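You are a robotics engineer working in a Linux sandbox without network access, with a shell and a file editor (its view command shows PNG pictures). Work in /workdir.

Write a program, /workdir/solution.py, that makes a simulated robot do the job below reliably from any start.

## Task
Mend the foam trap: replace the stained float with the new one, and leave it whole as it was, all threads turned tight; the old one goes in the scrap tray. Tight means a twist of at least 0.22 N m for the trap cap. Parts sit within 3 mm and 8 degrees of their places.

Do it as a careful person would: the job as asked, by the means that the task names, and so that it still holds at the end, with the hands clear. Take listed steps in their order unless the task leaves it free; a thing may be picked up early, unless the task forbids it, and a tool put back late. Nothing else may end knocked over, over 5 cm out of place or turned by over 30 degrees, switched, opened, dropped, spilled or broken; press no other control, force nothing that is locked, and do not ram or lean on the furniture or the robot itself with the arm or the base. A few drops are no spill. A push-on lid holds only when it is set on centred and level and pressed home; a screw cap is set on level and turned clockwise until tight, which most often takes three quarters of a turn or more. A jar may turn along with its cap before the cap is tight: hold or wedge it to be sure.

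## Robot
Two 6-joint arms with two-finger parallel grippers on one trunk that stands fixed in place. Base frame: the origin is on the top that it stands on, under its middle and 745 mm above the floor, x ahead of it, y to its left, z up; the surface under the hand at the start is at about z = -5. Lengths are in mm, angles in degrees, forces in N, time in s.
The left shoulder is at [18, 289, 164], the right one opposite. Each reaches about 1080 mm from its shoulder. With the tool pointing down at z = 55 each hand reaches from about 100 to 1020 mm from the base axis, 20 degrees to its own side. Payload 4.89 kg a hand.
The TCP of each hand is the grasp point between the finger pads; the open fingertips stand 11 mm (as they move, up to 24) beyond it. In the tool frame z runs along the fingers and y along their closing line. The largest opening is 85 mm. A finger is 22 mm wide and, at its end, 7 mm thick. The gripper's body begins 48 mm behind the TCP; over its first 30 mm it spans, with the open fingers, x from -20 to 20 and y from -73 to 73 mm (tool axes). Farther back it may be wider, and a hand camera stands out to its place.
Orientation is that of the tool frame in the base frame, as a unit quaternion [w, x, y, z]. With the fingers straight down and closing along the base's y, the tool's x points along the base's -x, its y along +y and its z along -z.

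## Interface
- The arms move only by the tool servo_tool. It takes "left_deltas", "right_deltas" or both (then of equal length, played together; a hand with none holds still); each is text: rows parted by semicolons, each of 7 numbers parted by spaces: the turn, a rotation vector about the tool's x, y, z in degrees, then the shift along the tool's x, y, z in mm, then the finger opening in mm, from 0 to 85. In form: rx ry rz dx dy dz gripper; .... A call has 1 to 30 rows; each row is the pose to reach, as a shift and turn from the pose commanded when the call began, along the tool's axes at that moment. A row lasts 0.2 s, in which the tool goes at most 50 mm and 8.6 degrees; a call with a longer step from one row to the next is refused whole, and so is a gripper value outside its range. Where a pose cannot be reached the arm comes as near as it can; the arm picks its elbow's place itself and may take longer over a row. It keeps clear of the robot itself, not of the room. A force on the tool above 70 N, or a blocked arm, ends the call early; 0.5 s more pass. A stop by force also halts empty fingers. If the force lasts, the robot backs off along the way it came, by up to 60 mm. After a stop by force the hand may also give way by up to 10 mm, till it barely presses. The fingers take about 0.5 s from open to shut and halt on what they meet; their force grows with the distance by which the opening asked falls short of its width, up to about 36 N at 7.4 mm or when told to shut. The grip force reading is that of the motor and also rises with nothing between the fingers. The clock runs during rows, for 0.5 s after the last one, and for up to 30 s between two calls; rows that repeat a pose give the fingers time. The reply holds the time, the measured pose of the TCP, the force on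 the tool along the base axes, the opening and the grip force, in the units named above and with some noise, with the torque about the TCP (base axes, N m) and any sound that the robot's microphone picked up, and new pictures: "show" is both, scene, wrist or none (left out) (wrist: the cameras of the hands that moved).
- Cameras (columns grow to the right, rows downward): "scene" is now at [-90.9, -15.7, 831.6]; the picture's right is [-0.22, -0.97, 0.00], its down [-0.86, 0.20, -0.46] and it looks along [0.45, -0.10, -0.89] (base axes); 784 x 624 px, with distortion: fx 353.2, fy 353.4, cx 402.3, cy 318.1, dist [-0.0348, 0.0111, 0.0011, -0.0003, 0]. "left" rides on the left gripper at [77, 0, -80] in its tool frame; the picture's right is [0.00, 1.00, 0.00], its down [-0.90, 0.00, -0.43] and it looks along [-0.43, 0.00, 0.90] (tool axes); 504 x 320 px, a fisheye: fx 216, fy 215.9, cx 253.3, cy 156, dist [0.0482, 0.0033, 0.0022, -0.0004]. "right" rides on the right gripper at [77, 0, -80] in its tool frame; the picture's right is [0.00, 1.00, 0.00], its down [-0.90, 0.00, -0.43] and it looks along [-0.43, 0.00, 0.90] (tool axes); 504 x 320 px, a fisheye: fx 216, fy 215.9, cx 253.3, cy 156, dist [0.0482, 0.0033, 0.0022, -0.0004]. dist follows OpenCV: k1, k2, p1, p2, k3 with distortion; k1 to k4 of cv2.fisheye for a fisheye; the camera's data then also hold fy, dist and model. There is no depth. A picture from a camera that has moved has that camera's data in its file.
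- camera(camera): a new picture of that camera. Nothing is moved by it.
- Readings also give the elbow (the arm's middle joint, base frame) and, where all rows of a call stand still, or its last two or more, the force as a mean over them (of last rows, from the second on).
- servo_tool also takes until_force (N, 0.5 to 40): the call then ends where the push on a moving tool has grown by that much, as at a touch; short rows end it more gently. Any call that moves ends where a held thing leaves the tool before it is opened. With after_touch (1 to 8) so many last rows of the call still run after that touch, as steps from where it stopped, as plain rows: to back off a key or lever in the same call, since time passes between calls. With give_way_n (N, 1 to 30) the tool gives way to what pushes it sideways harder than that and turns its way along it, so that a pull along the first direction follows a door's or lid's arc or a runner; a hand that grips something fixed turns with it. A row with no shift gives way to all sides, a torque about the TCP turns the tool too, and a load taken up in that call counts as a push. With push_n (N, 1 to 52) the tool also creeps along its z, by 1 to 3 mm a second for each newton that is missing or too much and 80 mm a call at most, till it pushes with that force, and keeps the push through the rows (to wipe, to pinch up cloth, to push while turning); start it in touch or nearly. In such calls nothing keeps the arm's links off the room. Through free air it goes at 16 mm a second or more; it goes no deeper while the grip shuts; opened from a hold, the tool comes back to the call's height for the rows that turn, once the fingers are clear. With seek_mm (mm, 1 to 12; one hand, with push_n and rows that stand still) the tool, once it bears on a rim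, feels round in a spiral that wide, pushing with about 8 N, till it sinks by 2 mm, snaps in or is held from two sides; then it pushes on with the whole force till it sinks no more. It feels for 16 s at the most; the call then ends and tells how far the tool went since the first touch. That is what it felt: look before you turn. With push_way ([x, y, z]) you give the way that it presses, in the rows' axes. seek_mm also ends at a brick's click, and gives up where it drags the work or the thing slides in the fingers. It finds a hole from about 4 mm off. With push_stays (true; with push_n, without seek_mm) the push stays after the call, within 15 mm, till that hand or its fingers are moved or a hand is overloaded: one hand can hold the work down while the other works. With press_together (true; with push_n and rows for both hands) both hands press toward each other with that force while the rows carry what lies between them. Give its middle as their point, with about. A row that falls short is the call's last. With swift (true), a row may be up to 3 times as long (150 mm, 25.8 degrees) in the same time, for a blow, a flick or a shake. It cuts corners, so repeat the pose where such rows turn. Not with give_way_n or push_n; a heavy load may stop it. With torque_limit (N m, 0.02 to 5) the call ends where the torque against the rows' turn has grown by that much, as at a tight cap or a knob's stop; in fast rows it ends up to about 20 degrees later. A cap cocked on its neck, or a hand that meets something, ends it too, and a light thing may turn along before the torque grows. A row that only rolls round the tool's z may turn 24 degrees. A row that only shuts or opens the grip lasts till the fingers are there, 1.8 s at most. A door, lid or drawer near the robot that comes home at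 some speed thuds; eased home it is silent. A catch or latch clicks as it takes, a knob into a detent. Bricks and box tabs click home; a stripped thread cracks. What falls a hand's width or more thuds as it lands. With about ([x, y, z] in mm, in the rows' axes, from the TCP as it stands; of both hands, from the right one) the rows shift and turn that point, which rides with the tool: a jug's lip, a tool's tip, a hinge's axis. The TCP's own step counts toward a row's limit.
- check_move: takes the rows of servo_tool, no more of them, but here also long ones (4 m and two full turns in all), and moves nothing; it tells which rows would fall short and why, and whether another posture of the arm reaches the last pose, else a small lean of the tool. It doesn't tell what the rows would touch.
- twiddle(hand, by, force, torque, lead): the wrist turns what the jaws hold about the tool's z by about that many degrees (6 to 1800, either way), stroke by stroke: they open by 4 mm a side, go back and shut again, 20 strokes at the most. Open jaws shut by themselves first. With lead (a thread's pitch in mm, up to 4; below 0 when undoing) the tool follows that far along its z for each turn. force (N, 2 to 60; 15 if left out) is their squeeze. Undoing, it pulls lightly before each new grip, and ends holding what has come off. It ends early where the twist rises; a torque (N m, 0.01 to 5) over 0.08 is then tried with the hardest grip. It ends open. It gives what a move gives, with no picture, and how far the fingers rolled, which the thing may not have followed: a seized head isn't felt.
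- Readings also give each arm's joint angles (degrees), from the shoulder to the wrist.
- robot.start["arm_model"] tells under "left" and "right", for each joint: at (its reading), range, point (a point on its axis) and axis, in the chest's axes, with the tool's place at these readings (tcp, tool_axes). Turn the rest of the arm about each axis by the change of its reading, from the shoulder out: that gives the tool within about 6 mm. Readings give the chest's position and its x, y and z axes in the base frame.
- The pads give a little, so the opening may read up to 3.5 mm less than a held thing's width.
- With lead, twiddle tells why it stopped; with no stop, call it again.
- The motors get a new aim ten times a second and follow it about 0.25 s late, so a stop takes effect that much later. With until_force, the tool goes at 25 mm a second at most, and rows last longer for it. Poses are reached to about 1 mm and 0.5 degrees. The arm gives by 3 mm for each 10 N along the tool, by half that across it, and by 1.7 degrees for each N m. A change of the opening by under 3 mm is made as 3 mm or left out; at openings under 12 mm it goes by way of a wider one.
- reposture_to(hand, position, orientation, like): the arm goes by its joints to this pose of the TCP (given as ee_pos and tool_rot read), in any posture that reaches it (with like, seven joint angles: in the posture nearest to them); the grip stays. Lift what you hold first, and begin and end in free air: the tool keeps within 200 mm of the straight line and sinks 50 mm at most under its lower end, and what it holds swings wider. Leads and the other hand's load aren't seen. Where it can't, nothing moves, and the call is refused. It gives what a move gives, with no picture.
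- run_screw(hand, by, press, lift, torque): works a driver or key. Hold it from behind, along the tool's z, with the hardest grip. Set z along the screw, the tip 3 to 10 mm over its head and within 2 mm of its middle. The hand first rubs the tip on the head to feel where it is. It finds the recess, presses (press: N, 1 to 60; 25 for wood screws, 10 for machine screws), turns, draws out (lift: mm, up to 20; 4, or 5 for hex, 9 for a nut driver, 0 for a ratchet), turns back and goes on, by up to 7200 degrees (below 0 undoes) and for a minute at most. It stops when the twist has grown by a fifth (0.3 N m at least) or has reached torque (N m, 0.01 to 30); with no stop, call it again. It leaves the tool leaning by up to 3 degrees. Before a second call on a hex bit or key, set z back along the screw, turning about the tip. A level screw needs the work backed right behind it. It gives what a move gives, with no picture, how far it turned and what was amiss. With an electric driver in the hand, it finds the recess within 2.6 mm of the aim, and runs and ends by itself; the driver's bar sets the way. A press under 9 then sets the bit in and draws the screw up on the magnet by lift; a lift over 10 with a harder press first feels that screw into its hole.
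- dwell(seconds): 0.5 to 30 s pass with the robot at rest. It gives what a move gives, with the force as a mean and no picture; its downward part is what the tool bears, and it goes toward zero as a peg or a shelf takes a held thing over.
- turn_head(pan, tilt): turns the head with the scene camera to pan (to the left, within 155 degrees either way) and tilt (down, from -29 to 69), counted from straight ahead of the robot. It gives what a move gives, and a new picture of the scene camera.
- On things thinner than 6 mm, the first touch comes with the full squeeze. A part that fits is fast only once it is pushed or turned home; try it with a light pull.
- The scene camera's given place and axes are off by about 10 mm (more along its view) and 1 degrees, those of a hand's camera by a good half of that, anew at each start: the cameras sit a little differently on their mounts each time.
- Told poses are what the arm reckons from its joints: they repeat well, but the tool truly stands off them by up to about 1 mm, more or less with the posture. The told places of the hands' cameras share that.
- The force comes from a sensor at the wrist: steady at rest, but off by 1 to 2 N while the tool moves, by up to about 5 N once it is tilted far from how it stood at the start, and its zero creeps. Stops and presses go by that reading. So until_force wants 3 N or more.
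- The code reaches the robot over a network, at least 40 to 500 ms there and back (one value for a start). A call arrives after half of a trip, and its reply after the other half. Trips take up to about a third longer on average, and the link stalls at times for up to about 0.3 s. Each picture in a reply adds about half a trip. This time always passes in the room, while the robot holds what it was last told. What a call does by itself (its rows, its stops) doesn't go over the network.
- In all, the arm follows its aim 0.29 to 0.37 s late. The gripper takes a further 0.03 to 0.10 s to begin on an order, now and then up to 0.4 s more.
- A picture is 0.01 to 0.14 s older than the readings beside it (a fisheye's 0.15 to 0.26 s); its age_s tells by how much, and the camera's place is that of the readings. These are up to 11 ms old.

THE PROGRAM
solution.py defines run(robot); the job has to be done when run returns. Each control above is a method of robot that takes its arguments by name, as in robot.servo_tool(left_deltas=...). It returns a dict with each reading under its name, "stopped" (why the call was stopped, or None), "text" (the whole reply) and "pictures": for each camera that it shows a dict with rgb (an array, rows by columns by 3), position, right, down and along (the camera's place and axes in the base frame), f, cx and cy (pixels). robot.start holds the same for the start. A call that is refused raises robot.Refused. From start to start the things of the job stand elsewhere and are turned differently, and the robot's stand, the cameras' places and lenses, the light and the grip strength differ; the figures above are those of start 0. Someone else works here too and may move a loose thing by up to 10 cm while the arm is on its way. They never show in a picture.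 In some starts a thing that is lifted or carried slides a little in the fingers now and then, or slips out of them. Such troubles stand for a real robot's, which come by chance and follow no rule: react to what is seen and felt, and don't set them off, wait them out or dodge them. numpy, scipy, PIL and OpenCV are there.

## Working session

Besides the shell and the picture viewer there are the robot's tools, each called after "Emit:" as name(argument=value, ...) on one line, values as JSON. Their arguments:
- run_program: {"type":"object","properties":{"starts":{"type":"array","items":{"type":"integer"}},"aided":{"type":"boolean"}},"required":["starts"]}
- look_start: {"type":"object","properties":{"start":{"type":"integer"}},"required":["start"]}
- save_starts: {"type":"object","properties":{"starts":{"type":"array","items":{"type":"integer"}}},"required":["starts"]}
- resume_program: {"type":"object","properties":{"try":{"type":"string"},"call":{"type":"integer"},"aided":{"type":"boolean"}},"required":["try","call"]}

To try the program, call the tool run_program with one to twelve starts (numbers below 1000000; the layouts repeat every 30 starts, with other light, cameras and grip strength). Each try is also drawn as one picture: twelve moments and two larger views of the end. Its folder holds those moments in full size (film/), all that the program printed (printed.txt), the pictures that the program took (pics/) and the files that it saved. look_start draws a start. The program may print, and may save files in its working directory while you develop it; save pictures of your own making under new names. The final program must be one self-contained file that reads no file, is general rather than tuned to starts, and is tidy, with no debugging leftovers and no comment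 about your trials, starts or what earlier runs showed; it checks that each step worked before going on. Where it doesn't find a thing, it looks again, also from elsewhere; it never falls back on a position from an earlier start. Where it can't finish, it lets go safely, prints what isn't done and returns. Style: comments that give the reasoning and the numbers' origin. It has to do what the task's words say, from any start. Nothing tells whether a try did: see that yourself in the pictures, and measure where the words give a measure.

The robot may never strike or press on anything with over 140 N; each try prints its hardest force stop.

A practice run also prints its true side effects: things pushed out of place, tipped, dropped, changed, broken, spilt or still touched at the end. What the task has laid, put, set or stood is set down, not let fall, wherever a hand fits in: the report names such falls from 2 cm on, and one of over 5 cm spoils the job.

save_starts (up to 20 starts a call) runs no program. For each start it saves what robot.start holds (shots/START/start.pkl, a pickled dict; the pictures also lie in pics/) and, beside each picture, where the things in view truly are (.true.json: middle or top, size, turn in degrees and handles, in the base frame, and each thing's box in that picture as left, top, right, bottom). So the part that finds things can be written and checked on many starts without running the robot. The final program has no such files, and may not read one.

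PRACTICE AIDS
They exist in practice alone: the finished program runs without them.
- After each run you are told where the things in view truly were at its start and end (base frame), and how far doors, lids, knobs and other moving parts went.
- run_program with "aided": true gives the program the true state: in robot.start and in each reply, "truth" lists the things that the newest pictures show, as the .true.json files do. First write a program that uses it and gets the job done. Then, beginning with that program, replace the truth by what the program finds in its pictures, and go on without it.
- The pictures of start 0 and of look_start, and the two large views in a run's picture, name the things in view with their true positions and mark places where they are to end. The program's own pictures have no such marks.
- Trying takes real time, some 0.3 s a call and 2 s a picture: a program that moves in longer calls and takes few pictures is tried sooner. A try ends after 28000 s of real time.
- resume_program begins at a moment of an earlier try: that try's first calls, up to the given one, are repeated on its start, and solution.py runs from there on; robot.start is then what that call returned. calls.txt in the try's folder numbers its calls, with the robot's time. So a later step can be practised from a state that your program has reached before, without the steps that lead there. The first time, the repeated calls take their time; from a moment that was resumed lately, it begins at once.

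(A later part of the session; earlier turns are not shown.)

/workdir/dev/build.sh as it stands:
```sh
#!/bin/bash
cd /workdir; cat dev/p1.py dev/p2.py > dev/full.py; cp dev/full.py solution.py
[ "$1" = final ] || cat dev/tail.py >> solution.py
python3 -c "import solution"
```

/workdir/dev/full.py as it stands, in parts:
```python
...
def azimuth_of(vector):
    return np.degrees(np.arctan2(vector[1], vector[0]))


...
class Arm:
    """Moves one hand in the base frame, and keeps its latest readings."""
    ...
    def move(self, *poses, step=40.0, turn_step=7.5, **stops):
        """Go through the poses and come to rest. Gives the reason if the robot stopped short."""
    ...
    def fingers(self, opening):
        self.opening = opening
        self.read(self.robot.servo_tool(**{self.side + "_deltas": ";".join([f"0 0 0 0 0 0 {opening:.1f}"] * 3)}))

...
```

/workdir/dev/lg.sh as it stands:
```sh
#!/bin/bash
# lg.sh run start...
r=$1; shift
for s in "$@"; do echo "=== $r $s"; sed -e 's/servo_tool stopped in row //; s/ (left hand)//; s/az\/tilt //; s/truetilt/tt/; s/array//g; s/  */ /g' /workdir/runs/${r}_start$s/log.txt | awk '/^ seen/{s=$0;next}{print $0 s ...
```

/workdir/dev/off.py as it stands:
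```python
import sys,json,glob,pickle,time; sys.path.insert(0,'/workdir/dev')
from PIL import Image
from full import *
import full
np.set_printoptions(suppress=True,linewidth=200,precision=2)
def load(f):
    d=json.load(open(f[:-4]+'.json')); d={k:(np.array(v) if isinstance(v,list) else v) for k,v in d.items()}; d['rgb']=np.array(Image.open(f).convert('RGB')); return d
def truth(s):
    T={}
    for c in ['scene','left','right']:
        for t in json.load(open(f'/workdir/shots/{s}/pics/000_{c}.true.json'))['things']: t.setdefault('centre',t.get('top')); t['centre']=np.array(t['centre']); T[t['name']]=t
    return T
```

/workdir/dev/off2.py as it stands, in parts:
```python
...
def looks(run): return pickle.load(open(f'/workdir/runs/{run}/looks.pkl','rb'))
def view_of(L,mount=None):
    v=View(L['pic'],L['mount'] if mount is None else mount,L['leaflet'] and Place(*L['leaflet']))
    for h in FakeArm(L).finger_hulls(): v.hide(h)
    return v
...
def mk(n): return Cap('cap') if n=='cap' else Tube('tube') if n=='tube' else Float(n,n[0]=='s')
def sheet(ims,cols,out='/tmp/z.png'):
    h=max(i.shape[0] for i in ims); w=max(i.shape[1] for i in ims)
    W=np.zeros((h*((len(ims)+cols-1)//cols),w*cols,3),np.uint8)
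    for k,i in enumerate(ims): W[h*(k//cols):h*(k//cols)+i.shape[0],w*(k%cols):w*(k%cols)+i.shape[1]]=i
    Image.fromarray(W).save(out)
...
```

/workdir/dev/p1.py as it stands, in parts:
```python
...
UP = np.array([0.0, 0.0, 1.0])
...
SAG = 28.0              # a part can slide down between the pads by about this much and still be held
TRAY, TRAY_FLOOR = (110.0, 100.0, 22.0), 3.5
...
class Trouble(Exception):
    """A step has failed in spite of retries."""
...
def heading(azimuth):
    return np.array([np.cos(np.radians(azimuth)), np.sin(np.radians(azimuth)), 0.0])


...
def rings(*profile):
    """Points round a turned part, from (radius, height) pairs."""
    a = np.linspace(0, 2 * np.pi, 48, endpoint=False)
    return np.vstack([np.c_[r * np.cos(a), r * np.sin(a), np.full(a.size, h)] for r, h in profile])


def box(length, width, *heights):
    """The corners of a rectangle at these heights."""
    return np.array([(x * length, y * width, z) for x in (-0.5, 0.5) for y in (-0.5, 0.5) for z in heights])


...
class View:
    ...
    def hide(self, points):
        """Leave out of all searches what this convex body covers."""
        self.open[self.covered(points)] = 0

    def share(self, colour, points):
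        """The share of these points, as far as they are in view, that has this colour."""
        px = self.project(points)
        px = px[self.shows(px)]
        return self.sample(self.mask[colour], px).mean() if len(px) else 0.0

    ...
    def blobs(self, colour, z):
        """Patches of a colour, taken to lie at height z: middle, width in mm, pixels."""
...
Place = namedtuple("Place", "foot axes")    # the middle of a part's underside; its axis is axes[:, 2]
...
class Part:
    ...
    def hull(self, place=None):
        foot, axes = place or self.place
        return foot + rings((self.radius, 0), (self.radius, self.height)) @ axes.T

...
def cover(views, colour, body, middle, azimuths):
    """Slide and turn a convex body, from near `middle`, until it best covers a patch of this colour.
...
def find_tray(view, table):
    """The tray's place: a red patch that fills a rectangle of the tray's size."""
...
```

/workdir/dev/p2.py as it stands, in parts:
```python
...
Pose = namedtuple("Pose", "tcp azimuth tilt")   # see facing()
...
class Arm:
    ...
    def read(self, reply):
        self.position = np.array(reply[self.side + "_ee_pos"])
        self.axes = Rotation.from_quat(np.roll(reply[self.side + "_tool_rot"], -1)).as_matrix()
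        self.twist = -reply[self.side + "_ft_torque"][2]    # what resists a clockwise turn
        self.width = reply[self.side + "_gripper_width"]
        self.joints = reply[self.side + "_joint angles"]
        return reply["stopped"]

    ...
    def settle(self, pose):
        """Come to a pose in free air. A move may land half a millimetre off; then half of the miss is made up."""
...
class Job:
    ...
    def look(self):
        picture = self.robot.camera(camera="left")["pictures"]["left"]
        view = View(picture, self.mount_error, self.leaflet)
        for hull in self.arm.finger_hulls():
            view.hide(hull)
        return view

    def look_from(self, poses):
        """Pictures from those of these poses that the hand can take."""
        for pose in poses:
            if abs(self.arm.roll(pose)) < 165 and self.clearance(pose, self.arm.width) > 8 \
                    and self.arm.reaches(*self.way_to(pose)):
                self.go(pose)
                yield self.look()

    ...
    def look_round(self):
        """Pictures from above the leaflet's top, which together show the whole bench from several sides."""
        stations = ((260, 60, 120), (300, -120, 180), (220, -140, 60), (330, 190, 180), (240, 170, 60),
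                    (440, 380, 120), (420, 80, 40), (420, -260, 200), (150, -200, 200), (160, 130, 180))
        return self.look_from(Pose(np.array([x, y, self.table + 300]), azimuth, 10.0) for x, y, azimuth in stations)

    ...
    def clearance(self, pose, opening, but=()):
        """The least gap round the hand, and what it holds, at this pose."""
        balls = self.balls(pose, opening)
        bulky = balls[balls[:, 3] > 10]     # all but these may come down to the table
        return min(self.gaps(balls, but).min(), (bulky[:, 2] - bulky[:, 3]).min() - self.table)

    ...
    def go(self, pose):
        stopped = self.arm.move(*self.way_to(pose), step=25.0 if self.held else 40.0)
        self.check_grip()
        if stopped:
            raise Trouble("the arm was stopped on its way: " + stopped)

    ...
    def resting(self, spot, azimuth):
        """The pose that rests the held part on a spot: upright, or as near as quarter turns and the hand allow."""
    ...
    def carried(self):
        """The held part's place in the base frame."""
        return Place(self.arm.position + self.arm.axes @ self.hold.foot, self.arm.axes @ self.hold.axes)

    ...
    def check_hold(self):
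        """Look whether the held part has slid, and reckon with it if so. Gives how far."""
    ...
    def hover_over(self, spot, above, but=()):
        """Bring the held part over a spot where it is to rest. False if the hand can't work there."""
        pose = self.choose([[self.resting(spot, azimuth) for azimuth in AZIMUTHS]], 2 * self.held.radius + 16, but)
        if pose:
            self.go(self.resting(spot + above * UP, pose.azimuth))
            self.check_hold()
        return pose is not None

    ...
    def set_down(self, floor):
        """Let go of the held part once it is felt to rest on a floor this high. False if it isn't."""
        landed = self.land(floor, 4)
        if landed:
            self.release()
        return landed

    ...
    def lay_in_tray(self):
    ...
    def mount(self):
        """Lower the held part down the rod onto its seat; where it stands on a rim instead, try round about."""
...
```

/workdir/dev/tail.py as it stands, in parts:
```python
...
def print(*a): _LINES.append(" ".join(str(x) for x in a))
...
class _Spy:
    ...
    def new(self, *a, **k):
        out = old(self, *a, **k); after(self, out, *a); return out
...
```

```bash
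                break
            tried.append(spot)
            if self.hover_over(spot, SAG + self.new.height) \
                    and self.clearance(self.resting(spot, self.arm.aim.azimuth), 2 * self.held.radius + 16) > 1:
                self.arm.settle(self.arm.aim)
                if self.set_down(0.0):
                    return
        raise Trouble(f"there is no free place for the {self.held.name}")

    def lay_in_tray(self):
        for _ in range(4):
            floor = self.tray.foot + TRAY_FLOOR * UP
            # The float has 30 mm of play each way, the open fingers 15.
            spots = [floor] + [floor + 12 * heading(azimuth) for azimuth in (45, 135, 225, 315)]
            before = self.tray
            if not any(self.hover_over(spot, 110, ("tray",)) for spot in spots):
                raise Trouble("the hand can't get at the tray")
            if self.tray is before:
                self.find_tray(chain(islice(self.look_at(floor, 190), 2), self.look_round()))
            elif apart(self.tray.foot, floor) < 8:
                self.arm.settle(self.arm.aim)
                if not self.feel_to(TRAY_FLOOR + SAG + 5, 5, step=5.0) and self.set_down(TRAY_FLOOR):
                    return
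        raise Trouble("the tray doesn't stay in its place")

    def mount(self):
        """Lower the held part down the rod onto its seat; where it stands on a rim instead, try round about."""
        part = self.held
        if not self.square:
            return self.lay_aside()     # to be taken again from there
        rest = part.seat + (TURNS * PITCH if part is self.cap else 0.0)
        if not self.hover_over(self.trap + rest * UP, ROD_TOP + SAG - rest, ("trap",)):
            raise Trouble("the hand can't get at the trap")
        for hop in HOPS:
            self.arm.settle(self.resting(self.trap + hop + self.foot_height() * UP, self.arm.aim.azimuth))
            if self.land(rest, 7):
                part.mounted = True
                if part is self.tube:
                    self.feel_to(rest - 8, 15, step=1.0)    # home on its seal
                if part is self.cap:
                    self.screw(max(self.arm.aim.azimuth - 90, self.arm.roll_limit(-1)), torque_limit=0.15)
                self.release()
                part.place = upright(self.trap + rest * UP)
                return None
            self.feel_to(self.foot_height() + 5, 30)
        self.draw_off()
        return self.lay_aside()

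    # ------------------------------------------------------------------ threads

    def screw(self, azimuth, **how):
        """Turn the held cap, following its thread, until the hand is at this azimuth."""
        start, axis = self.arm.aim, self.cap.place.foot
        if self.cap.mounted and apart(self.carried().foot, self.trap) < 4:
            axis = self.trap
        by = azimuth - start.azimuth
        poses = [Pose(axis + turn(part * UP) @ (start.tcp - axis) + part / 360 * PITCH * UP, start.azimuth + part, 0.0)
                 for part in np.linspace(0, by, int(abs(by) / 44) + 2)[1:]]
        stopped = self.arm.move(*poses, **how)
        self.check_grip()
        return stopped

    def regrip(self, azimuth):
        """Let go of the cap, which its thread holds, and take it again at this azimuth."""
        self.release()
        self.cap.place.foot[:2] = self.trap[:2]
        self.arm.settle(Pose(self.cap.point(self.cap.grip_height + GRIP_DEPTH), azimuth, 0.0))
        if not self.close_on(self.cap):
            self.cap.mounted = False
            raise Retake("is no longer between the fingers")

    def unscrew(self):
        """Turn the cap anticlockwise, stroke by stroke, until a light pull lifts it."""
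        first, last = self.arm.roll_limit(-1), self.arm.roll_limit(1)
        for _ in range(12):
            self.screw(last)
            height = self.arm.aim.tcp[2]
            if not self.feel_to(self.foot_height() + 10, 7, step=1.5):
                return
            self.arm.move(at_height(self.arm.aim, height))
            self.regrip(first)
        raise Trouble("the cap doesn't come off")

    def tighten(self):
        """Turn the cap clockwise until it bears the twist asked for. False if it never does."""
        self.pick(self.cap)
        first, last = self.arm.roll_limit(1), self.arm.roll_limit(-1)
        # A quarter turn was made on setting it on, and the last quarter goes slowly, as stops come late.
        loose = TURNS * 360 - 180.0
        for _ in range(10):
            zero, start = self.arm.twist, self.arm.aim.azimuth
            if loose > 0:
                # Running free, it takes 0.07 N m at most.
                stopped = self.screw(max(last, start - loose), torque_limit=0.15)
                loose = 0.0 if stopped else loose - (start - last)
            for _ in range(20):
                if self.arm.aim.azimuth < last + 5:
                    break
                # The reading falls by a third once the arm has stopped, so the aim is twice what is asked.
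                missing = max(2 * TIGHT - max(self.arm.twist - zero, 0.0), 0.1)
                if self.screw(max(last, self.arm.aim.azimuth - 32), turn_step=1.5, torque_limit=missing) \
                        and self.arm.twist - zero > TIGHT:
                    self.release()
                    return True
            self.regrip(first)
        self.release()
        return False

    def close_trap(self):
        for _ in range(3):
            self.bring(self.cap, self.mount, self.is_seated)
            try:
                if not self.tighten():
                    raise Trouble("the cap doesn't get tight")
            except Retake as reason:
                print(f"The cap {reason}.")
                self.find(self.cap)
                continue
            # A cap that has cocked gets tight too, but above its seat.
            self.inspect(self.cap)
            if self.cap.place.foot[2] - self.table < CAP_SEAT + 2.5:
                return
        raise Trouble("the cap doesn't come down on the tube")

    # ---------------------------------------------------------------------- end

    def withdraw(self):
        """Set down whatever is still held, and take the hand up and clear."""
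        if self.held and not self.held.mounted:
            try:
                self.lay_aside()
            except Trouble:
                self.feel_to(-15, 5)
        if self.held:
            self.release()
        self.arm.move(at_height(self.arm.aim, max(self.arm.aim.tcp[2], self.table + 300)))


def run(robot):
    job = Job(robot)
    steps = job.steps()
    for number, (_, step) in enumerate(steps):
        try:
            step()
        except (Trouble, Retake, robot.Refused) as reason:
            print(f"Stopped: {reason}. Not done: " + "; ".join(name for name, _ in steps[number:]) + ".")
            break
    else:
        print("The trap is whole and tight with the new float in it; the stained one is in the tray.")
    try:
        job.withdraw()
    except (Retake, robot.Refused) as reason:
        print(f"The hand could not be taken clear: {reason}")
E
python3 - <<'E'
s=open('/workdir/dev/p1.py').read()
def rep(a,b):
    global s
    assert s.count(a)==1,(a,s.count(a))
    s=s.replace(a,b)
rep("from scipy.ndimage import map_coordinates","from scipy.ndimage import map_coordinates, maximum_filter1d")
rep("PITCH = 1.5             # of the rod's thread; three turns of it hold the cap","PITCH, TURNS = 1.5, 3   # of the thread on the rod's end, which holds the cap")
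i=s.index("def find_standing"); j=s.index("def find_fallen")
s=s[:i]+'''def find_standing(view, part, floor, near=None):
    """The place of a part that stands upright at height `floor`, or None.

    Clutter can bear out nearly half of an outline. Less will do where only one place is in question.
    """
    fits = [fit(view, part, upright([*guess[:2], floor]), np.eye(3)[:2])
            for guess in part.guesses(view, floor) if near is None or apart(guess, near) < 45]
    place, support = max(fits, key=lambda result: result[1], default=(None, 0.0))
    return place if support > (0.55 if near is None else 0.3) else None


'''+s[j:]
open('/workdir/dev/p1.py','w').write(s)
t=open('/workdir/dev/tail.py').read()
i=t.index("def _hold(j"); j=t.index("def _look(j")
t=t[:i]+'''def _hold(j, out, *a):
    if not j.held: return print(_tag(j), "no hold")
    p = j.held; t = _true(j, p); c = j.carried()
    print(_tag(j), "hold", p.name, "slid %.1f" % out, "az", np.array(j.arm.aim[1:]), "mid_t", p.middle(j.hold), "h %.1f" % j.foot_height(), "w", j.arm.width, "" if j.square else "UNSQUARE",
          *(("ERR", p.middle(c) - t["centre"], "tt", t["tilt"]) if t else ()))
def _found(what):
    def f(j, out, p, *a):
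        t = _true(j, p)
        print(_tag(j), what, p.name, "" if out is None else out, "M" if p.mounted else "", p.middle() - [0, 0, j.table], "" if p.stands() else p.place.axes[:, 2], *(("ERR", p.middle() - t["centre"], "tt", t["tilt"]) if t else ()))
    return f
'''+t[j:]
i=t.index('_wrap("look"'); j=t.index("def run(robot)")
t=t[:i]+'''_wrap("look", _look); _wrap("check_hold", _hold); _wrap("find", _found("found")); _wrap("inspect", _found("inspect")); _wrap("examine", _found("examine"))
_wrap("survey", lambda j, o: print(_tag(j), "survey trap", j.trap, "mount", j.mount_error, "tray", j.tray.foot, "new", j.new.place.foot, "leaflet", j.leaflet and j.leaflet.foot, *(("ERR", j.cap.middle() - _true(j, j.cap)["centre"]) if _true(j, j.cap) else ())))
_wrap("land", lambda j, o, h, *a: print(_tag(j), "land", o, "over %.1f" % (j.foot_height() - h)))
_wrap("reach_for", lambda j, o, p: o or print(_tag(j), "reach failed", p.name))
_wrap("close_on", lambda j, o, p: o or print(_tag(j), "close failed", p.name))
_wrap("screw", lambda j, o, *a: o and print(_tag(j), "screw az %.0f twist %.2f" % (j.arm.aim.azimuth, j.arm.twist)))
'''+t[j:]
t=t.replace('''if name != "check_move" and (r["stopped"] or odd):''','''if name != "check_move" and (r["stopped"] and "as much as was asked" not in r["stopped"] or odd):''')
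open('/workdir/dev/tail.py','w').write(t)
E
dev/build.sh; OMP_NUM_THREADS=1 python3 /tmp/g.py 012 2>/dev/null | grep float | cut -c1-200
```

```text
new float 0 15 support pct [0.72 0.73 0.8  0.85] err [0.52 1.06 1.7 ] []
new float 160 28 support pct [0.88 0.93 0.96 0.99] err [0.78 1.94 2.24] []
new float 260 197 support pct [0.   0.89 0.98 1.  ] err [0.95 2.12 5.49] []
stained float 160 10 support pct [0.   0.   0.89 0.93] err [0.8  6.14 6.68] [('start2', 35), ('start9', 22)]
stained float 260 30 support pct [0.   0.78 0.85 0.93] err [1.5  7.19 7.48] []
```

Emit:
run_program(starts=[0,2,5,9], aided=true)

```text
start 0: the program ran to its end; ended at 278 s after 153 calls; force stops 0; side effects: none; picture: runs/015_start0/film.png
truly, at the start (base frame, mm): new float middle [195.0, 242.0, 11.0], turned -46.0 degrees; sight tube middle [184.0, -26.0, 80.0], turned -83.0 degrees; trap cap middle [184.0, -26.0, 134.0], turned -83.0 degrees; stained float middle [184.0, -26.0, 60.0], turned -83.0 degrees; scrap tray top [99.0, -216.0, -1.0], turned -98.0 degrees; leaflet middle [538.0, -47.0, 127.0], turned -82.0 degrees; beer line spares box middle [645.0, -446.0, 40.0], turned -76.0 degrees
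truly, at the end (base frame, mm): new float middle [195.0, 242.0, 11.0], turned -46.0 degrees; sight tube middle [269.0, -140.0, 40.0], turned -83.0 degrees; trap cap middle [316.0, -21.0, 9.0], turned 171.0 degrees; stained float middle [254.0, -260.0, 11.0], turned -67.0 degrees; scrap tray top [99.0, -216.0, -1.0], turned -98.0 degrees; scrap tray middle [99.0, -216.0, 6.0], turned -98.0 degrees; leaflet middle [538.0, -47.0, 127.0], turned -82.0 degrees
Stopped: the tray doesn't stay in its place. Not done: scrapping the stained float; putting the new float on the rod; putting the tube back; screwing the cap on tight.

start 2: the program ran to its end; ended at 313 s after 159 calls; force stops 0; side effects: none; picture: runs/015_start2/film.png
truly, at the start (base frame, mm): new float middle [315.0, 117.0, 16.0], turned -174.0 degrees; sight tube middle [175.0, 91.0, 85.0], turned -87.0 degrees; trap cap middle [175.0, 91.0, 139.0], turned -87.0 degrees; stained float middle [175.0, 91.0, 65.0], turned -87.0 degrees; scrap tray top [118.0, -142.0, 4.0], turned -63.0 degrees; leaflet middle [494.0, 184.0, 132.0], turned -82.0 degrees
truly, at the end (base frame, mm): new float middle [315.0, 117.0, 16.0], turned -174.0 degrees; sight tube middle [270.0, -110.0, 45.0], turned -87.0 degrees; trap cap middle [286.0, 10.0, 14.0], turned -162.0 degrees; stained float middle [241.0, -245.0, 16.0], turned -89.0 degrees; scrap tray top [118.0, -142.0, 4.0], turned -63.0 degrees; scrap tray middle [118.0, -142.0, 11.0], turned -63.0 degrees; beer line spares box middle [608.0, -358.0, 45.0], turned -80.0 degrees
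Stopped: the tray doesn't stay in its place. Not done: scrapping the stained float; putting the new float on the rod; putting the tube back; screwing the cap on tight.

start 5: the program ran to its end; ended at 286 s after 157 calls; force stops 0; side effects: none; picture: runs/015_start5/film.png
truly, at the start (base frame, mm): new float middle [194.0, 23.0, 16.0], turned -8.0 degrees; sight tube middle [296.0, 20.0, 84.0], turned -92.0 degrees; trap cap middle [296.0, 20.0, 139.0], turned -92.0 degrees; stained float middle [296.0, 20.0, 65.0], turned -92.0 degrees; scrap tray top [282.0, -250.0, 3.0], turned -82.0 degrees; beer line spares box middle [693.0, -461.0, 44.0], turned -85.0 degrees
truly, at the end (base frame, mm): new float middle [194.0, 23.0, 16.0], turned -8.0 degrees; sight tube middle [391.0, 130.0, 44.0], turned -77.0 degrees; trap cap middle [391.0, -81.0, 14.0], turned 164.0 degrees; stained float middle [226.0, -111.0, 16.0], turned -102.0 degrees; scrap tray top [282.0, -250.0, 3.0], turned -82.0 degrees; scrap tray middle [282.0, -250.0, 10.0], turned -82.0 degrees; leaflet middle [613.0, -93.0, 132.0], turned -89.0 degrees
Stopped: the tray doesn't stay in its place. Not done: scrapping the stained float; putting the new float on the rod; putting the tube back; screwing the cap on tight.

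start 9: the program ran to its end; ended at 313 s after 154 calls; force stops 0; side effects: none; picture: runs/015_start9/film.png
truly, at the start (base frame, mm): new float middle [125.0, -134.0, 13.0], turned -32.0 degrees; sight tube middle [265.0, 17.0, 82.0], turned -94.0 degrees; trap cap middle [265.0, 17.0, 136.0], turned -94.0 degrees; stained float middle [265.0, 17.0, 62.0], turned -94.0 degrees; scrap tray top [323.0, -230.0, 1.0], turned -73.0 degrees; leaflet middle [567.0, 65.0, 129.0], turned -87.0 degrees; beer line spares box middle [640.0, -481.0, 42.0], turned -87.0 degrees; scrap tray middle [323.0, -230.0, 8.0], turned -73.0 degrees
truly, at the end (base frame, mm): new float middle [125.0, -134.0, 13.0], turned -32.0 degrees; sight tube middle [360.0, -81.0, 42.0], turned -97.0 degrees; trap cap middle [360.0, 115.0, 11.0], turned 177.0 degrees; stained float middle [480.0, -260.0, 13.0], turned -166.0 degrees; scrap tray top [323.0, -230.0, 1.0], turned -73.0 degrees; scrap tray middle [323.0, -230.0, 8.0], turned -73.0 degrees; beer line spares box middle [640.0, -481.0, 42.0], turned -87.0 degrees; leaflet middle [567.0, 65.0, 129.0], turned -87.0 degrees
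Stopped: the tray doesn't stay in its place. Not done: scrapping the stained float; putting the new float on the rod; putting the tube back; screwing the cap on tight.
```

```bash
cd /workdir && dev/lg.sh 015 5 | head -24; cat > /tmp/j.py <<'E'
exec(open('/workdir/dev/off2.py').read())
ims=[]
for run in ('015_start0','015_start2','015_start5','015_start9'):
    Ls=[L for L in looks(run) if L['held']=='stained float'][1:3]
    for L in Ls:
        v=view_of(L); p=mk(L['held']); h=Place(*L['hold']); v.hide(p.hull(Place(L['pos']+L['axes']@h.foot,L['axes']@h.axes)))
        T=truth(int(run.split('start')[1]))['scrap tray']['centre']
        for m,w,_ in v.blobs('red',L['table']+11):
            if w>20: pl,o=cover([v],'red',box(110,100,0),m,(0,60,120)); print(run,round(w),round(o,2),pl.foot-T)
        ims.append((np.array(v.picture['rgb'])*(0.5+0.5*v.open[...,None])).astype(np.uint8)[60:,100:400])
sheet(ims,4)
E
python3 /tmp/j.py
```

```text
=== 015 5
[33 44s pic9] survey trap [294.7 20.3 -1.1] mount [ 0.1 -2.3 -0.6 0.6 0.5 0.5] tray [ 282.4 -255.5 -1.1] new [193.6 23.6 -1.1] leaflet [ 524. -101. -1.1] ERR [-1.3 0.3 -0.6]
[83 164s pic10] hold cap slid 0.0 az [297.3 0. ] mid_t [ 0.2 -0. 11.5] h 167.0 w 52.4 ERR [-0.5 0.7 -0.5] tt 0
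[86 170s pic11] hold cap slid 0.0 az [150. -0.] mid_t [ 0.2 -0. 11.5] h 61.0 w 52.4 ERR [-0.7 1. -0.5] tt 0
[90 181s pic11] land True over -0.5
[94 185s pic12] found cap [388.7 -79.8 14.5] ERR [-2.3 1.2 -0.6] tt 0
[103 202s pic13] hold tube slid 0.0 az [135. 0.] mid_t [-0.2 -0.1 31.7] h 166.7 w 52.4 ERR [-0. 0.1 -0.4] tt 0
[106 206s pic14] hold tube slid 0.0 az [150. -0.] mid_t [-0.2 -0.1 31.7] h 61.4 w 52.4 ERR [-0.9 -0. -0.6] tt 0
[109 216s pic14] land True over -0.1
[113 219s pic15] found tube [389.9 129.7 45. ] ERR [-1.1 -0.3 -0.1] tt 0
[122 238s pic16] hold stained float slid 0.0 az [150. 40.] mid_t [-3.7 0. 14.3] h 166.8 w 34.0 ERR [-0.8 0.8 -0.8] tt 0
[125 243s pic17] hold stained float slid 0.0 az [150. 40.] mid_t [-3.7 0. 14.3] h 113.6 w 33.2 ERR [-0.8 -0.4 0. ] tt 0
[131 249s pic19] hold stained float slid 0.0 az [150. 40.] mid_t [-3.7 0. 14.3] h 113.3 w 33.2 ERR [-0.7 0.2 -0.2] tt 0
[137 255s pic21] hold stained float slid 0.0 az [150. 40.] mid_t [-3.7 0. 14.3] h 113.7 w 33.2 ERR [-0.1 -0.2 0.1] tt 0
[143 262s pic23] hold stained float slid 0.0 az [150. 40.] mid_t [-3.7 0. 14.3] h 113.7 w 33.2 ERR [-1.1 0.2 0.1] tt 0
Stopped: the tray doesn't stay in its place. Not done: scrapping the stained float; putting the new float on the rod; putting the tube back; screwing the cap on tight.
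[149 269s pic25] hold stained float slid 0.0 az [150. 40.] mid_t [-3.7 0. 14.3] h 61.4 w 33.2 ERR [-0.7 0.3 -0.1] tt 0
[155 282s pic25] land True over -0.1
015_start0 45 0.48 [-0.65  3.4   6.04]
015_start0 49 0.48 [ 1.47 -7.46  6.04]
015_start0 119 0.92 [ 0.01 -0.76  6.04]
015_start2 53 0.51 [-3.98  2.75  6.5 ]
015_start2 44 0.43 [ 4.26 -2.55  6.5 ]
015_start2 120 0.92 [0.57 1.36 6.5 ]
015_start5 55 0.54 [-3.43  2.42  6.94]
015_start5 44 0.46 [ 2.12 -2.73  6.94]
015_start5 119 0.93 [-1.38 -1.09  6.94]
015_start9 51 0.54 [-2.52  2.56 -0.06]
015_start9 49 0.51 [ 4.17 -2.68 -0.06]
015_start9 119 0.93 [ 0.71  0.25 -0.06]
```

View /tmp/z.png

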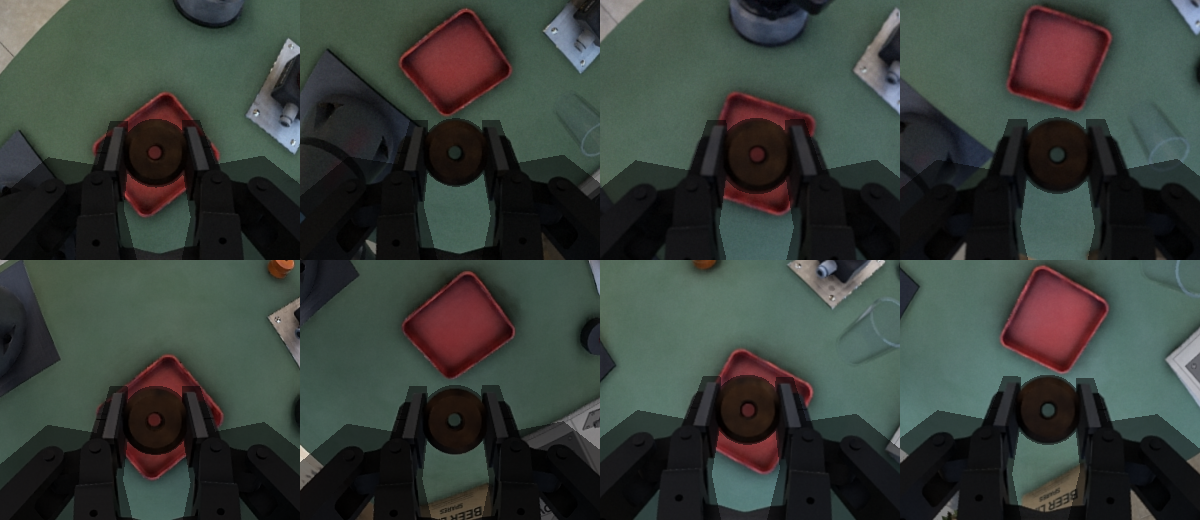

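```bash
cd /workdir && cat > dev/ed.py <<'E'
class F:
    def __init__(s,f): s.f='/workdir/dev/'+f; s.s=open(s.f).read()
    def rep(s,a,b):
        assert s.s.count(a)==1,(a,s.s.count(a)); s.s=s.s.replace(a,b); s.save()
    def span(s,a,b,new):
        i=s.s.index(a); j=s.s.index(b,i); s.s=s.s[:i]+new+s.s[j:]; s.save()
    def save(s): open(s.f,'w').write(s.s)
p1,p2,tl=F('p1.py'),F('p2.py'),F('tail.py')
E
python3 - <<'E'
exec(open('/workdir/dev/ed.py').read())
p2.span("    def lay_in_tray(self):","    def mount(self):",'''    def lay_in_tray(self):
        for _ in range(4):
            # Look from short of it; from right above, the fingers hide it.
            _, azimuth, tilt = self.arm.aim
            short = [Pose(self.tray.foot + 140 * UP - 95 * heading(azimuth + by), azimuth + by, tilt)
                     for by in (0, 45, -45)]
            self.find_tray(chain(self.look_from(short), self.look_round()))
            floor = self.tray.foot + TRAY_FLOOR * UP
            # The float has 30 mm of play each way, the open fingers 15.
            spots = [floor] + [floor + 12 * heading(azimuth) for azimuth in (45, 135, 225, 315)]
            if not any(self.hover_over(spot, TRAY[2] + SAG, ("tray",)) for spot in spots):
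                raise Trouble("the hand can't get at the tray")
            self.arm.settle(self.arm.aim)
            view = self.look()
            view.hide(self.held.hull(self.carried()))
            if view.share("red", floor + rings((42, 0))) > 0.8 and self.set_down(TRAY_FLOOR):
                return
        raise Trouble("the tray doesn't stay in its place")

''')
p2.rep('''            self.go(self.resting(spot + above * UP, pose.azimuth))
            self.check_hold()
''','''            self.go(self.resting(spot + above * UP, pose.azimuth))
''')
p2.span("            if self.hover_over(spot, SAG + self.new.height)","        raise Trouble(f\"there is no free",'''            if self.hover_over(spot, SAG + self.new.height):
                self.arm.settle(self.arm.aim)
                self.check_hold()
                room = self.clearance(self.resting(spot, self.arm.aim.azimuth), 2 * self.held.radius + 16)
                if room > 0 and self.set_down(0.0):
                    return
''')
p2.rep('''            raise Trouble("the hand can't get at the trap")
''','''            raise Trouble("the hand can't get at the trap")
        self.check_hold()
''')
E
dev/build.sh
```

```text
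(no output)
```

Emit:
run_program(starts=[0,2,5,9], aided=true)

```text
start 0: the program ran to its end; ended at 517 s after 265 calls; force stops 0; side effects: none; picture: runs/016_start0/film.png
truly, at the start (base frame, mm): new float middle [195.0, 242.0, 11.0], turned -46.0 degrees; sight tube middle [184.0, -26.0, 80.0], turned -83.0 degrees; trap cap middle [184.0, -26.0, 134.0], turned -83.0 degrees; stained float middle [184.0, -26.0, 60.0], turned -83.0 degrees; scrap tray top [99.0, -216.0, -1.0], turned -98.0 degrees; leaflet middle [538.0, -47.0, 127.0], turned -82.0 degrees; beer line spares box middle [645.0, -446.0, 40.0], turned -76.0 degrees
truly, at the end (base frame, mm): new float middle [183.0, -26.0, 60.0], turned -46.0 degrees; sight tube middle [184.0, -27.0, 80.0], turned -83.0 degrees; trap cap middle [184.0, -26.0, 134.0], turned 149.0 degrees; stained float middle [96.0, -216.0, 15.0], turned -68.0 degrees; scrap tray top [99.0, -216.0, -1.0], turned -98.0 degrees; scrap tray middle [99.0, -216.0, 6.0], turned -98.0 degrees; leaflet middle [538.0, -47.0, 127.0], turned -82.0 degrees
The trap is whole and tight with the new float in it; the stained one is in the tray.

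start 2: the program ran to its end; ended at 565 s after 267 calls; force stops 0; side effects: none; picture: runs/016_start2/film.png
truly, at the start (base frame, mm): new float middle [315.0, 117.0, 16.0], turned -174.0 degrees; sight tube middle [175.0, 91.0, 85.0], turned -87.0 degrees; trap cap middle [175.0, 91.0, 139.0], turned -87.0 degrees; stained float middle [175.0, 91.0, 65.0], turned -87.0 degrees; scrap tray top [118.0, -142.0, 4.0], turned -63.0 degrees; leaflet middle [494.0, 184.0, 132.0], turned -82.0 degrees
truly, at the end (base frame, mm): new float middle [175.0, 90.0, 65.0], turned -174.0 degrees; sight tube middle [176.0, 90.0, 85.0], turned -87.0 degrees; trap cap middle [175.0, 91.0, 139.0], turned 161.0 degrees; stained float middle [115.0, -138.0, 20.0], turned -88.0 degrees; scrap tray top [118.0, -142.0, 4.0], turned -63.0 degrees; scrap tray middle [118.0, -142.0, 11.0], turned -63.0 degrees; leaflet middle [494.0, 184.0, 132.0], turned -82.0 degrees
The trap is whole and tight with the new float in it; the stained one is in the tray.

start 5: the program ran to its end; ended at 559 s after 298 calls; force stops 0; side effects: none; picture: runs/016_start5/film.png
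truly, at the start (base frame, mm): new float middle [194.0, 23.0, 16.0], turned -8.0 degrees; sight tube middle [296.0, 20.0, 84.0], turned -92.0 degrees; trap cap middle [296.0, 20.0, 139.0], turned -92.0 degrees; stained float middle [296.0, 20.0, 65.0], turned -92.0 degrees; scrap tray top [282.0, -250.0, 3.0], turned -82.0 degrees; beer line spares box middle [693.0, -461.0, 44.0], turned -85.0 degrees
truly, at the end (base frame, mm): new float middle [296.0, 20.0, 65.0], turned -13.0 degrees; sight tube middle [296.0, 20.0, 84.0], turned -103.0 degrees; trap cap middle [296.0, 20.0, 139.0], turned -171.0 degrees; stained float middle [279.0, -251.0, 20.0], turned -97.0 degrees; scrap tray top [282.0, -250.0, 3.0], turned -82.0 degrees; leaflet middle [613.0, -93.0, 132.0], turned -89.0 degrees; scrap tray middle [282.0, -250.0, 10.0], turned -82.0 degrees
The trap is whole and tight with the new float in it; the stained one is in the tray.

start 9: the program ran to its end; ended at 565 s after 254 calls; force stops 0; side effects: none; picture: runs/016_start9/film.png
truly, at the start (base frame, mm): new float middle [125.0, -134.0, 13.0], turned -32.0 degrees; sight tube middle [265.0, 17.0, 82.0], turned -94.0 degrees; trap cap middle [265.0, 17.0, 136.0], turned -94.0 degrees; stained float middle [265.0, 17.0, 62.0], turned -94.0 degrees; scrap tray top [323.0, -230.0, 1.0], turned -73.0 degrees; leaflet middle [567.0, 65.0, 129.0], turned -87.0 degrees; beer line spares box middle [640.0, -481.0, 42.0], turned -87.0 degrees; scrap tray middle [323.0, -230.0, 8.0], turned -73.0 degrees
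truly, at the end (base frame, mm): new float middle [265.0, 16.0, 62.0], turned -32.0 degrees; sight tube middle [264.0, 17.0, 82.0], turned -98.0 degrees; trap cap middle [265.0, 17.0, 136.0], turned 158.0 degrees; stained float middle [319.0, -230.0, 17.0], turned -79.0 degrees; scrap tray top [323.0, -230.0, 1.0], turned -73.0 degrees; leaflet middle [567.0, 65.0, 129.0], turned -87.0 degrees; scrap tray middle [323.0, -230.0, 8.0], turned -73.0 degrees
The trap is whole and tight with the new float in it; the stained one is in the tray.
```

```bash
cd /workdir; dev/lg.sh 016 5 | tail -n +13; dev/lg.sh 016 0 2 9 | grep -v "slid 0.0\|found\|land True" 
```

```text
[138 260s pic19] found stained float [ 278.1 -250.8 20. ] ERR [-0.9 0.2 -1.5] tt 0
[147 275s pic21] reach failed new float
[150 278s pic22] found new float [163.2 106.4 16.5] ERR [-0.8 0.4 -1. ] tt 0
[163 297s pic25] hold new float slid 0.0 az [90. 40.] mid_t [-3.5 -0. 14. ] h 28.6 w 33.2 ERR [-0.4 0.1 -0.4] tt 1
[166 301s pic26] hold new float slid 0.0 az [90. 40.2] mid_t [-3.5 -0. 14. ] h 166.2 w 33.2 ERR [-0.9 -0.2 -0.7] tt 0
[173 321s pic26] land True over -0.1
[180 330s pic28] inspect new float True M [294.9 20.1 63.6] ERR [-1.1 0.1 -2.8] tt 0
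[180 330s pic28] found new float M [294.9 20.1 63.6] ERR [-1.1 0.1 -2.8] tt 0
[191 344s pic31] hold tube slid 0.0 az [165. 0.] mid_t [ 0.3 -0.1 31.4] h 27.5 w 52.0 ERR [-0.4 0.2 -1. ] tt 0
[194 348s pic32] hold tube slid 0.0 az [135. -0.2] mid_t [ 0.3 -0.1 31.4] h 166.6 w 51.7 ERR [-0.6 0.3 -0.8] tt 0
[201 369s pic32] land True over 0.0
[209 379s pic34] inspect tube True M [294.9 20.1 84.2] ERR [-1.1 0.1 -1.2] tt 0
[209 379s pic34] found tube M [294.9 20.1 84.2] ERR [-1.1 0.1 -1.2] tt 0
[223 400s pic37] hold cap slid 0.0 az [105. 0.] mid_t [ 0.4 -0. 11.5] h 28.3 w 54.1 ERR [-0.7 -0.3 -0.7] tt 0
[226 404s pic38] hold cap slid 0.0 az [135. 0.3] mid_t [ 0.4 -0. 11.5] h 167.1 w 54.1 ERR [-0.4 0. -0.7] tt 1
[231 414s pic38] land True over -0.1
[240 426s pic40] inspect cap True M [294.9 20.1 143.4] ERR [-1.1 0.1 -1. ] tt 0
[240 426s pic40] found cap M [294.9 20.1 143.4] ERR [-1.1 0.1 -1. ] tt 0
 [278 536s] 13: the torque grew by the amount asked [294.7, 20.3, 149.1] [0.8, 0.1, -0.3] w 52.4 
[278 536s pic40] screw az 83 twist 0.15
 [279 537s] 3: the torque grew by the amount asked [294.7, 20.3, 149.0] [0.3, 1.1, 0.6] w 52.4 
[279 537s pic40] screw az 82 twist 0.19
 [280 538s] 3: the torque grew by the amount asked [294.7, 20.3, 149.0] [0.4, 0.3, -0.6] w 52.4 
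[280 538s pic40] screw az 82 twist 0.17
 [281 539s] 3: the torque grew by the amount asked [294.6, 20.3, 148.9] [-0.1, 0.9, -0.7] w 52.4 
[281 539s pic40] screw az 81 twist 0.16
 [282 540s] 3: the torque grew by the amount asked [294.6, 20.3, 148.9] [-0.2, 0.0, -1.0] w 52.9 
[282 540s pic40] screw az 81 twist 0.16
 [283 542s] 3: the torque grew by the amount asked [294.6, 20.3, 148.9] [-0.4, 0.3, -1.0] w 52.9 
[283 542s pic40] screw az 80 twist 0.16
 [284 542s] 3: the torque grew by the amount asked [294.6, 20.3, 148.9] [0.1, 0.8, -0.5] w 52.9 
[284 542s pic40] screw az 80 twist 0.17
 [285 544s] 2: the torque grew by the amount asked [294.6, 20.3, 148.9] [-0.7, 0.6, -0.7] w 52.9 
[285 544s pic40] screw az 79 twist 0.16
 [286 545s] 3: the torque grew by the amount asked [294.6, 20.3, 148.9] [0.1, 0.8, -0.4] w 52.9 
[286 545s pic40] screw az 79 twist 0.17
 [287 546s] 3: the torque grew by the amount asked [294.6, 20.2, 148.8] [0.3, 0.1, 0.0] w 52.9 
[287 546s pic40] screw az 78 twist 0.19
 [288 547s] 3: the torque grew by the amount asked [294.6, 20.2, 148.8] [0.1, 0.6, -0.3] w 53.2 
[288 547s pic40] screw az 78 twist 0.17
 [289 548s] 3: the torque grew by the amount asked [294.6, 20.1, 148.8] [-0.4, 0.0, 0.2] w 53.2 
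[289 548s pic40] screw az 77 twist 0.19
 [290 549s] 3: the torque grew by the amount asked [294.6, 20.1, 148.8] [0.1, 0.3, -0.7] w 53.2 
[290 549s pic40] screw az 77 twist 0.27
[297 557s pic42] inspect cap True M [294.9 20.1 139.3] ERR [-1.1 0.1 -1.2] tt 0
The trap is whole and tight with the new float in it; the stained one is in the tray.
=== 016 0
[30 42s pic8] survey trap [184.2 -26.4 -5.9] mount [-0.6 -0.4 -1.5 0.1 0.6 0.1] tray [ 93.7 -217. -5.9] new [195.4 242.6 -5.9] leaflet [447. -66. -5.9] ERR [ 0.2 -0.4 -0.4]
[163 309s pic24] inspect new float True M [184.2 -26.4 66. ] ERR [ 1.2 -0.4 0.1] tt 0
[189 355s pic30] inspect tube True M [184.2 -26.4 84.7] ERR [ 0.2 0.6 -1.2] tt 0
[220 400s pic36] inspect cap True M [184.2 -26.4 143.7] ERR [ 0.2 -0.4 -0.2] tt 0
 [256 507s] 8: the torque grew by the amount asked [184.1, -26.0, 146.0] [-1.3, -0.1, -0.3] w 52.5 
[256 507s pic36] screw az 75 twist 0.10
 [257 508s] 3: the torque grew by the amount asked [184.1, -26.0, 145.9] [1.3, 0.8, 1.8] w 52.0 
[257 508s pic36] screw az 74 twist 0.51
[264 516s pic38] inspect cap True M [184.2 -26.4 139.8] ERR [ 0.2 -0.4 -0.1] tt 0
The trap is whole and tight with the new float in it; the stained one is in the tray.
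=== 016 2
[33 50s pic9] survey trap [175. 90.6 -0.4] mount [ 0.4 0.5 9. -0.3 -0.4 0.1] tray [ 115.9 -151.3 -0.4] new [314.6 116.8 -0.4] leaflet [398. 172. -0.4] ERR [-0. -0.4 0.1]
[158 328s pic25] inspect new float True M [175. 90.6 64.4] ERR [-0. 0.6 -1. ] tt 0
[189 387s pic31] inspect tube True M [175. 90.6 85. ] ERR [-1. 0.6 -0.4] tt 0
[217 434s pic37] inspect cap True M [175. 90.6 143.6] ERR [-0. -0.4 0.2] tt 0
 [258 552s] 12: the torque grew by the amount asked [174.8, 90.8, 150.1] [2.4, -0.4, -0.2] w 52.4 
[258 552s pic37] screw az 85 twist 0.02
 [259 553s] 3: the torque grew by the amount asked [174.8, 90.9, 150.0] [0.2, 0.9, 2.0] w 52.4 
[259 553s pic37] screw az 84 twist 0.30
[266 563s pic39] inspect cap True M [175. 90.6 139.4] ERR [-0. -0.4 0. ] tt 0
The trap is whole and tight with the new float in it; the stained one is in the tray.
=== 016 9
[33 51s pic9] survey trap [265. 16.3 -3.4] mount [ 3.3 1.7 0.6 0.1 0.5 -1. ] tray [ 322.9 -235.7 -3.4] new [ 124.8 -134.9 -3.4] leaflet [475. 60. -3.4] ERR [-0. -0.7 0.1]
[74 171s pic10] hold cap slid 5.5 az [294.3 0. ] mid_t [-0.2 -0. 16.4] h 161.4 w 52.5 ERR [ 0.3 0.2 -0.4] tt 0
[159 341s pic25] inspect new float True M [265. 16.3 65.6] ERR [-0. 0.3 0.2] tt 0
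[175 366s pic29] hold tube slid 2.2 az [135. -0.1] mid_t [-0.6 0.2 32.9] h 164.9 w 52.1 ERR [ 1. -1.4 -2.2] tt 0
[189 400s pic31] inspect tube True M [265. 16.3 84.6] ERR [ 1. -0.7 -0.7] tt 0
[213 444s pic37] inspect cap True M [265. 16.3 144. ] ERR [-0. -0.7 0.6] tt 0
 [245 552s] 22: the torque grew by the amount asked [264.8, 16.6, 148.2] [0.8, -0.1, 0.3] w 54.0 
[245 552s pic37] screw az 102 twist 0.12
 [246 553s] 3: the torque grew by the amount asked [264.8, 16.6, 148.2] [1.1, 0.3, 0.4] w 54.0 
[246 553s pic37] screw az 101 twist 0.35
[253 563s pic39] inspect cap True M [265. 16.3 139.7] ERR [-0. -0.7 0.3] tt 0
The trap is whole and tight with the new float in it; the stained one is in the tray.
```

View /workdir/runs/016_start5/film.png

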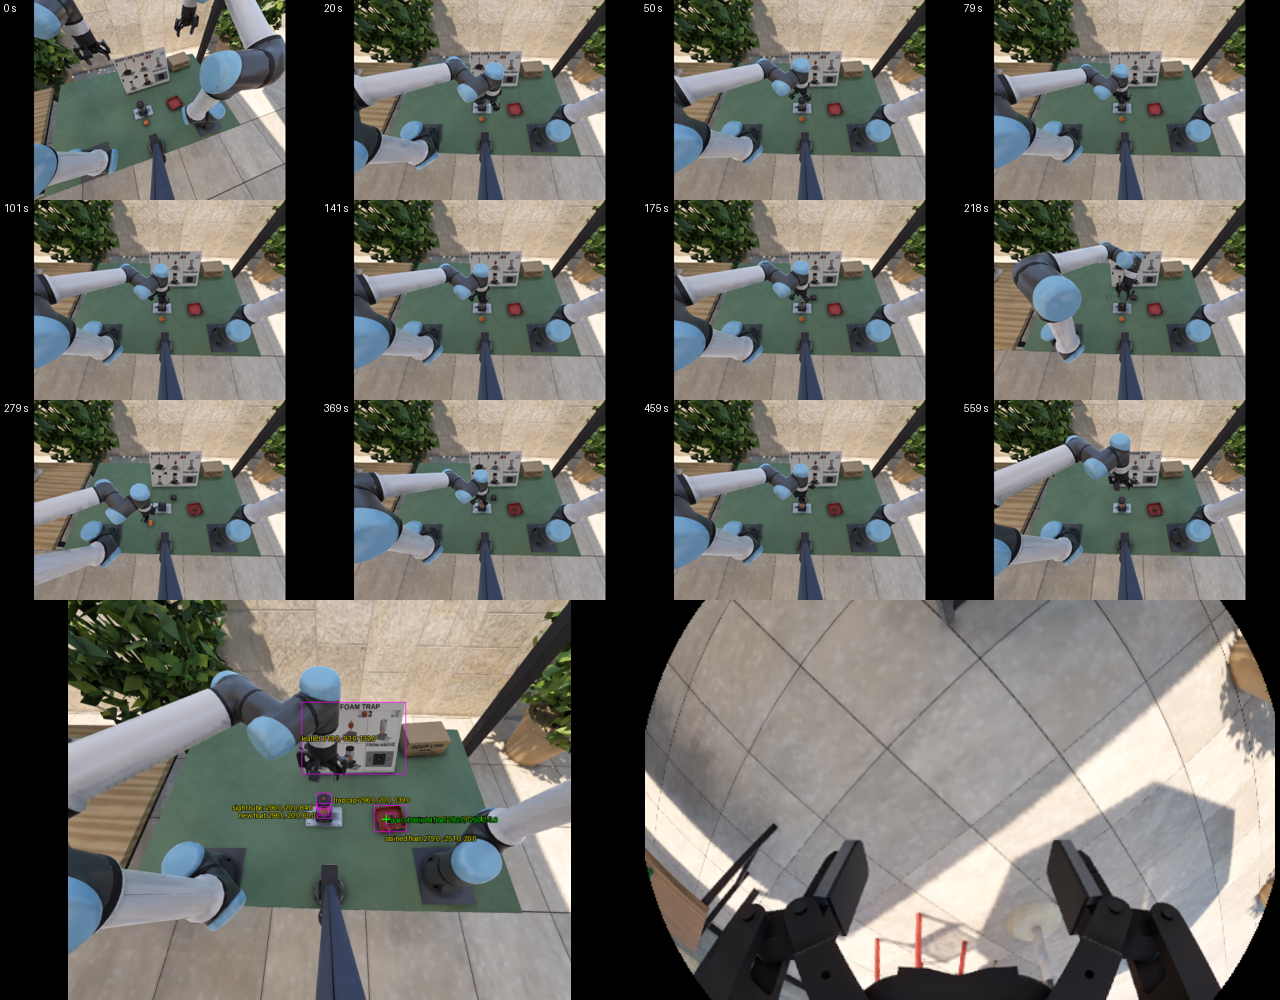

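```bash
cd /workdir && cat > dev/exp2.py <<'E'

def run(robot):
    np.set_printoptions(suppress=True, precision=2, linewidth=200)
    arm=Arm(robot,'left'); arm.opening=0.0
    def az(): return azimuth_of(arm.axes[:,0])
    print('start',az(),arm.twist)
    out=[]
    for k in range(24):
        s=arm.move(arm.aim._replace(azimuth=arm.aim.azimuth-0.4)); a=arm.twist
        r=robot.dwell(seconds=1); arm.read(r)
        out.append(f"{arm.aim.azimuth:.1f}/{az():.1f}:{a:.2f},{arm.twist:.2f}{r.get('heard') or ''}")
    print(*out); out=[]
    arm.fingers(68); print('open',arm.twist); arm.fingers(0)
    for k in range(20):
        s=arm.move(arm.aim._replace(azimuth=arm.aim.azimuth+(0.4 if k<10 else 2))); out.append(f"{arm.aim.azimuth:.1f}/{az():.1f}:{arm.twist:.2f}")
    print(*out)
E
cat dev/full.py dev/exp2.py > solution.py
```

```text
(no output)
```

Emit:
resume_program(try="016_start5", call=278, aided=true)

```text
start 5: the program ran to its end; ended at 630 s after 70 calls; force stops 0; side effects: trap chamber is still touched; trap lid is still touched; picture: runs/017_start5/film.png
truly, at the start (base frame, mm): new float middle [194.0, 23.0, 16.0], turned -8.0 degrees; sight tube middle [296.0, 20.0, 84.0], turned -92.0 degrees; trap cap middle [296.0, 20.0, 139.0], turned -92.0 degrees; stained float middle [296.0, 20.0, 65.0], turned -92.0 degrees; scrap tray top [282.0, -250.0, 3.0], turned -82.0 degrees; beer line spares box middle [693.0, -461.0, 44.0], turned -85.0 degrees
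truly, at the end (base frame, mm): new float middle [296.0, 20.0, 65.0], turned -13.0 degrees; sight tube middle [296.0, 20.0, 84.0], turned -103.0 degrees; trap cap middle [296.0, 20.0, 139.0], turned -159.0 degrees; stained float middle [279.0, -251.0, 20.0], turned -97.0 degrees; scrap tray top [282.0, -250.0, 3.0], turned -82.0 degrees; scrap tray middle [282.0, -250.0, 10.0], turned -82.0 degrees; leaflet middle [613.0, -93.0, 132.0], turned -89.0 degrees
start 82.45815536082043 0.15
82.1/82.9:0.06,-0.28 81.7/82.8:-0.27,-0.07 81.3/82.3:-0.59,-0.22 80.9/81.9:-0.58,-0.24 80.5/81.5:-0.52,-0.38 80.1/81.1:-0.34,-0.26 79.7/80.7:-0.52,-0.34 79.3/80.3:-0.31,-0.29 78.9/79.9:-0.49,-0.41 78.5/79.6:-0.48,-0.39 78.1/79.3:-0.56,-0.42 77.7/78.8:-0.33,-0.20 77.3/78.4:-0.59,-0.46 76.9/77.9:-0.44,-0.33 76.5/77.5:-0.39,-0.24 76.1/76.9:-0.28,-0.32 75.7/76.8:-0.14,-0.10 75.3/76.4:-0.45,-0.32 74.9/75.8:-0.37,-0.32 74.5/75.6:-0.22,-0.25 74.1/75.1:-0.52,-0.38 73.7/74.5:-0.30,-0.36 73.3/74.4:-0.26,-0.10 72.9/73.7:-0.40,-0.20
open 0.01
73.3/73.6:0.19 73.7/73.7:0.04 74.1/74.2:-0.04 74.5/74.6:0.07 74.9/75.0:0.12 75.3/75.3:-0.00 75.7/75.8:0.14 76.1/76.2:0.16 76.5/76.6:0.12 76.9/77.1:0.08 78.9/79.0:0.09 80.9/81.1:0.11 82.9/82.6:0.38 84.9/84.1:0.67 86.9/86.5:0.50 88.9/88.7:0.39 90.9/91.2:0.13 92.9/93.3:0.05 94.9/95.3:0.06 96.9/97.5:0.03
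```

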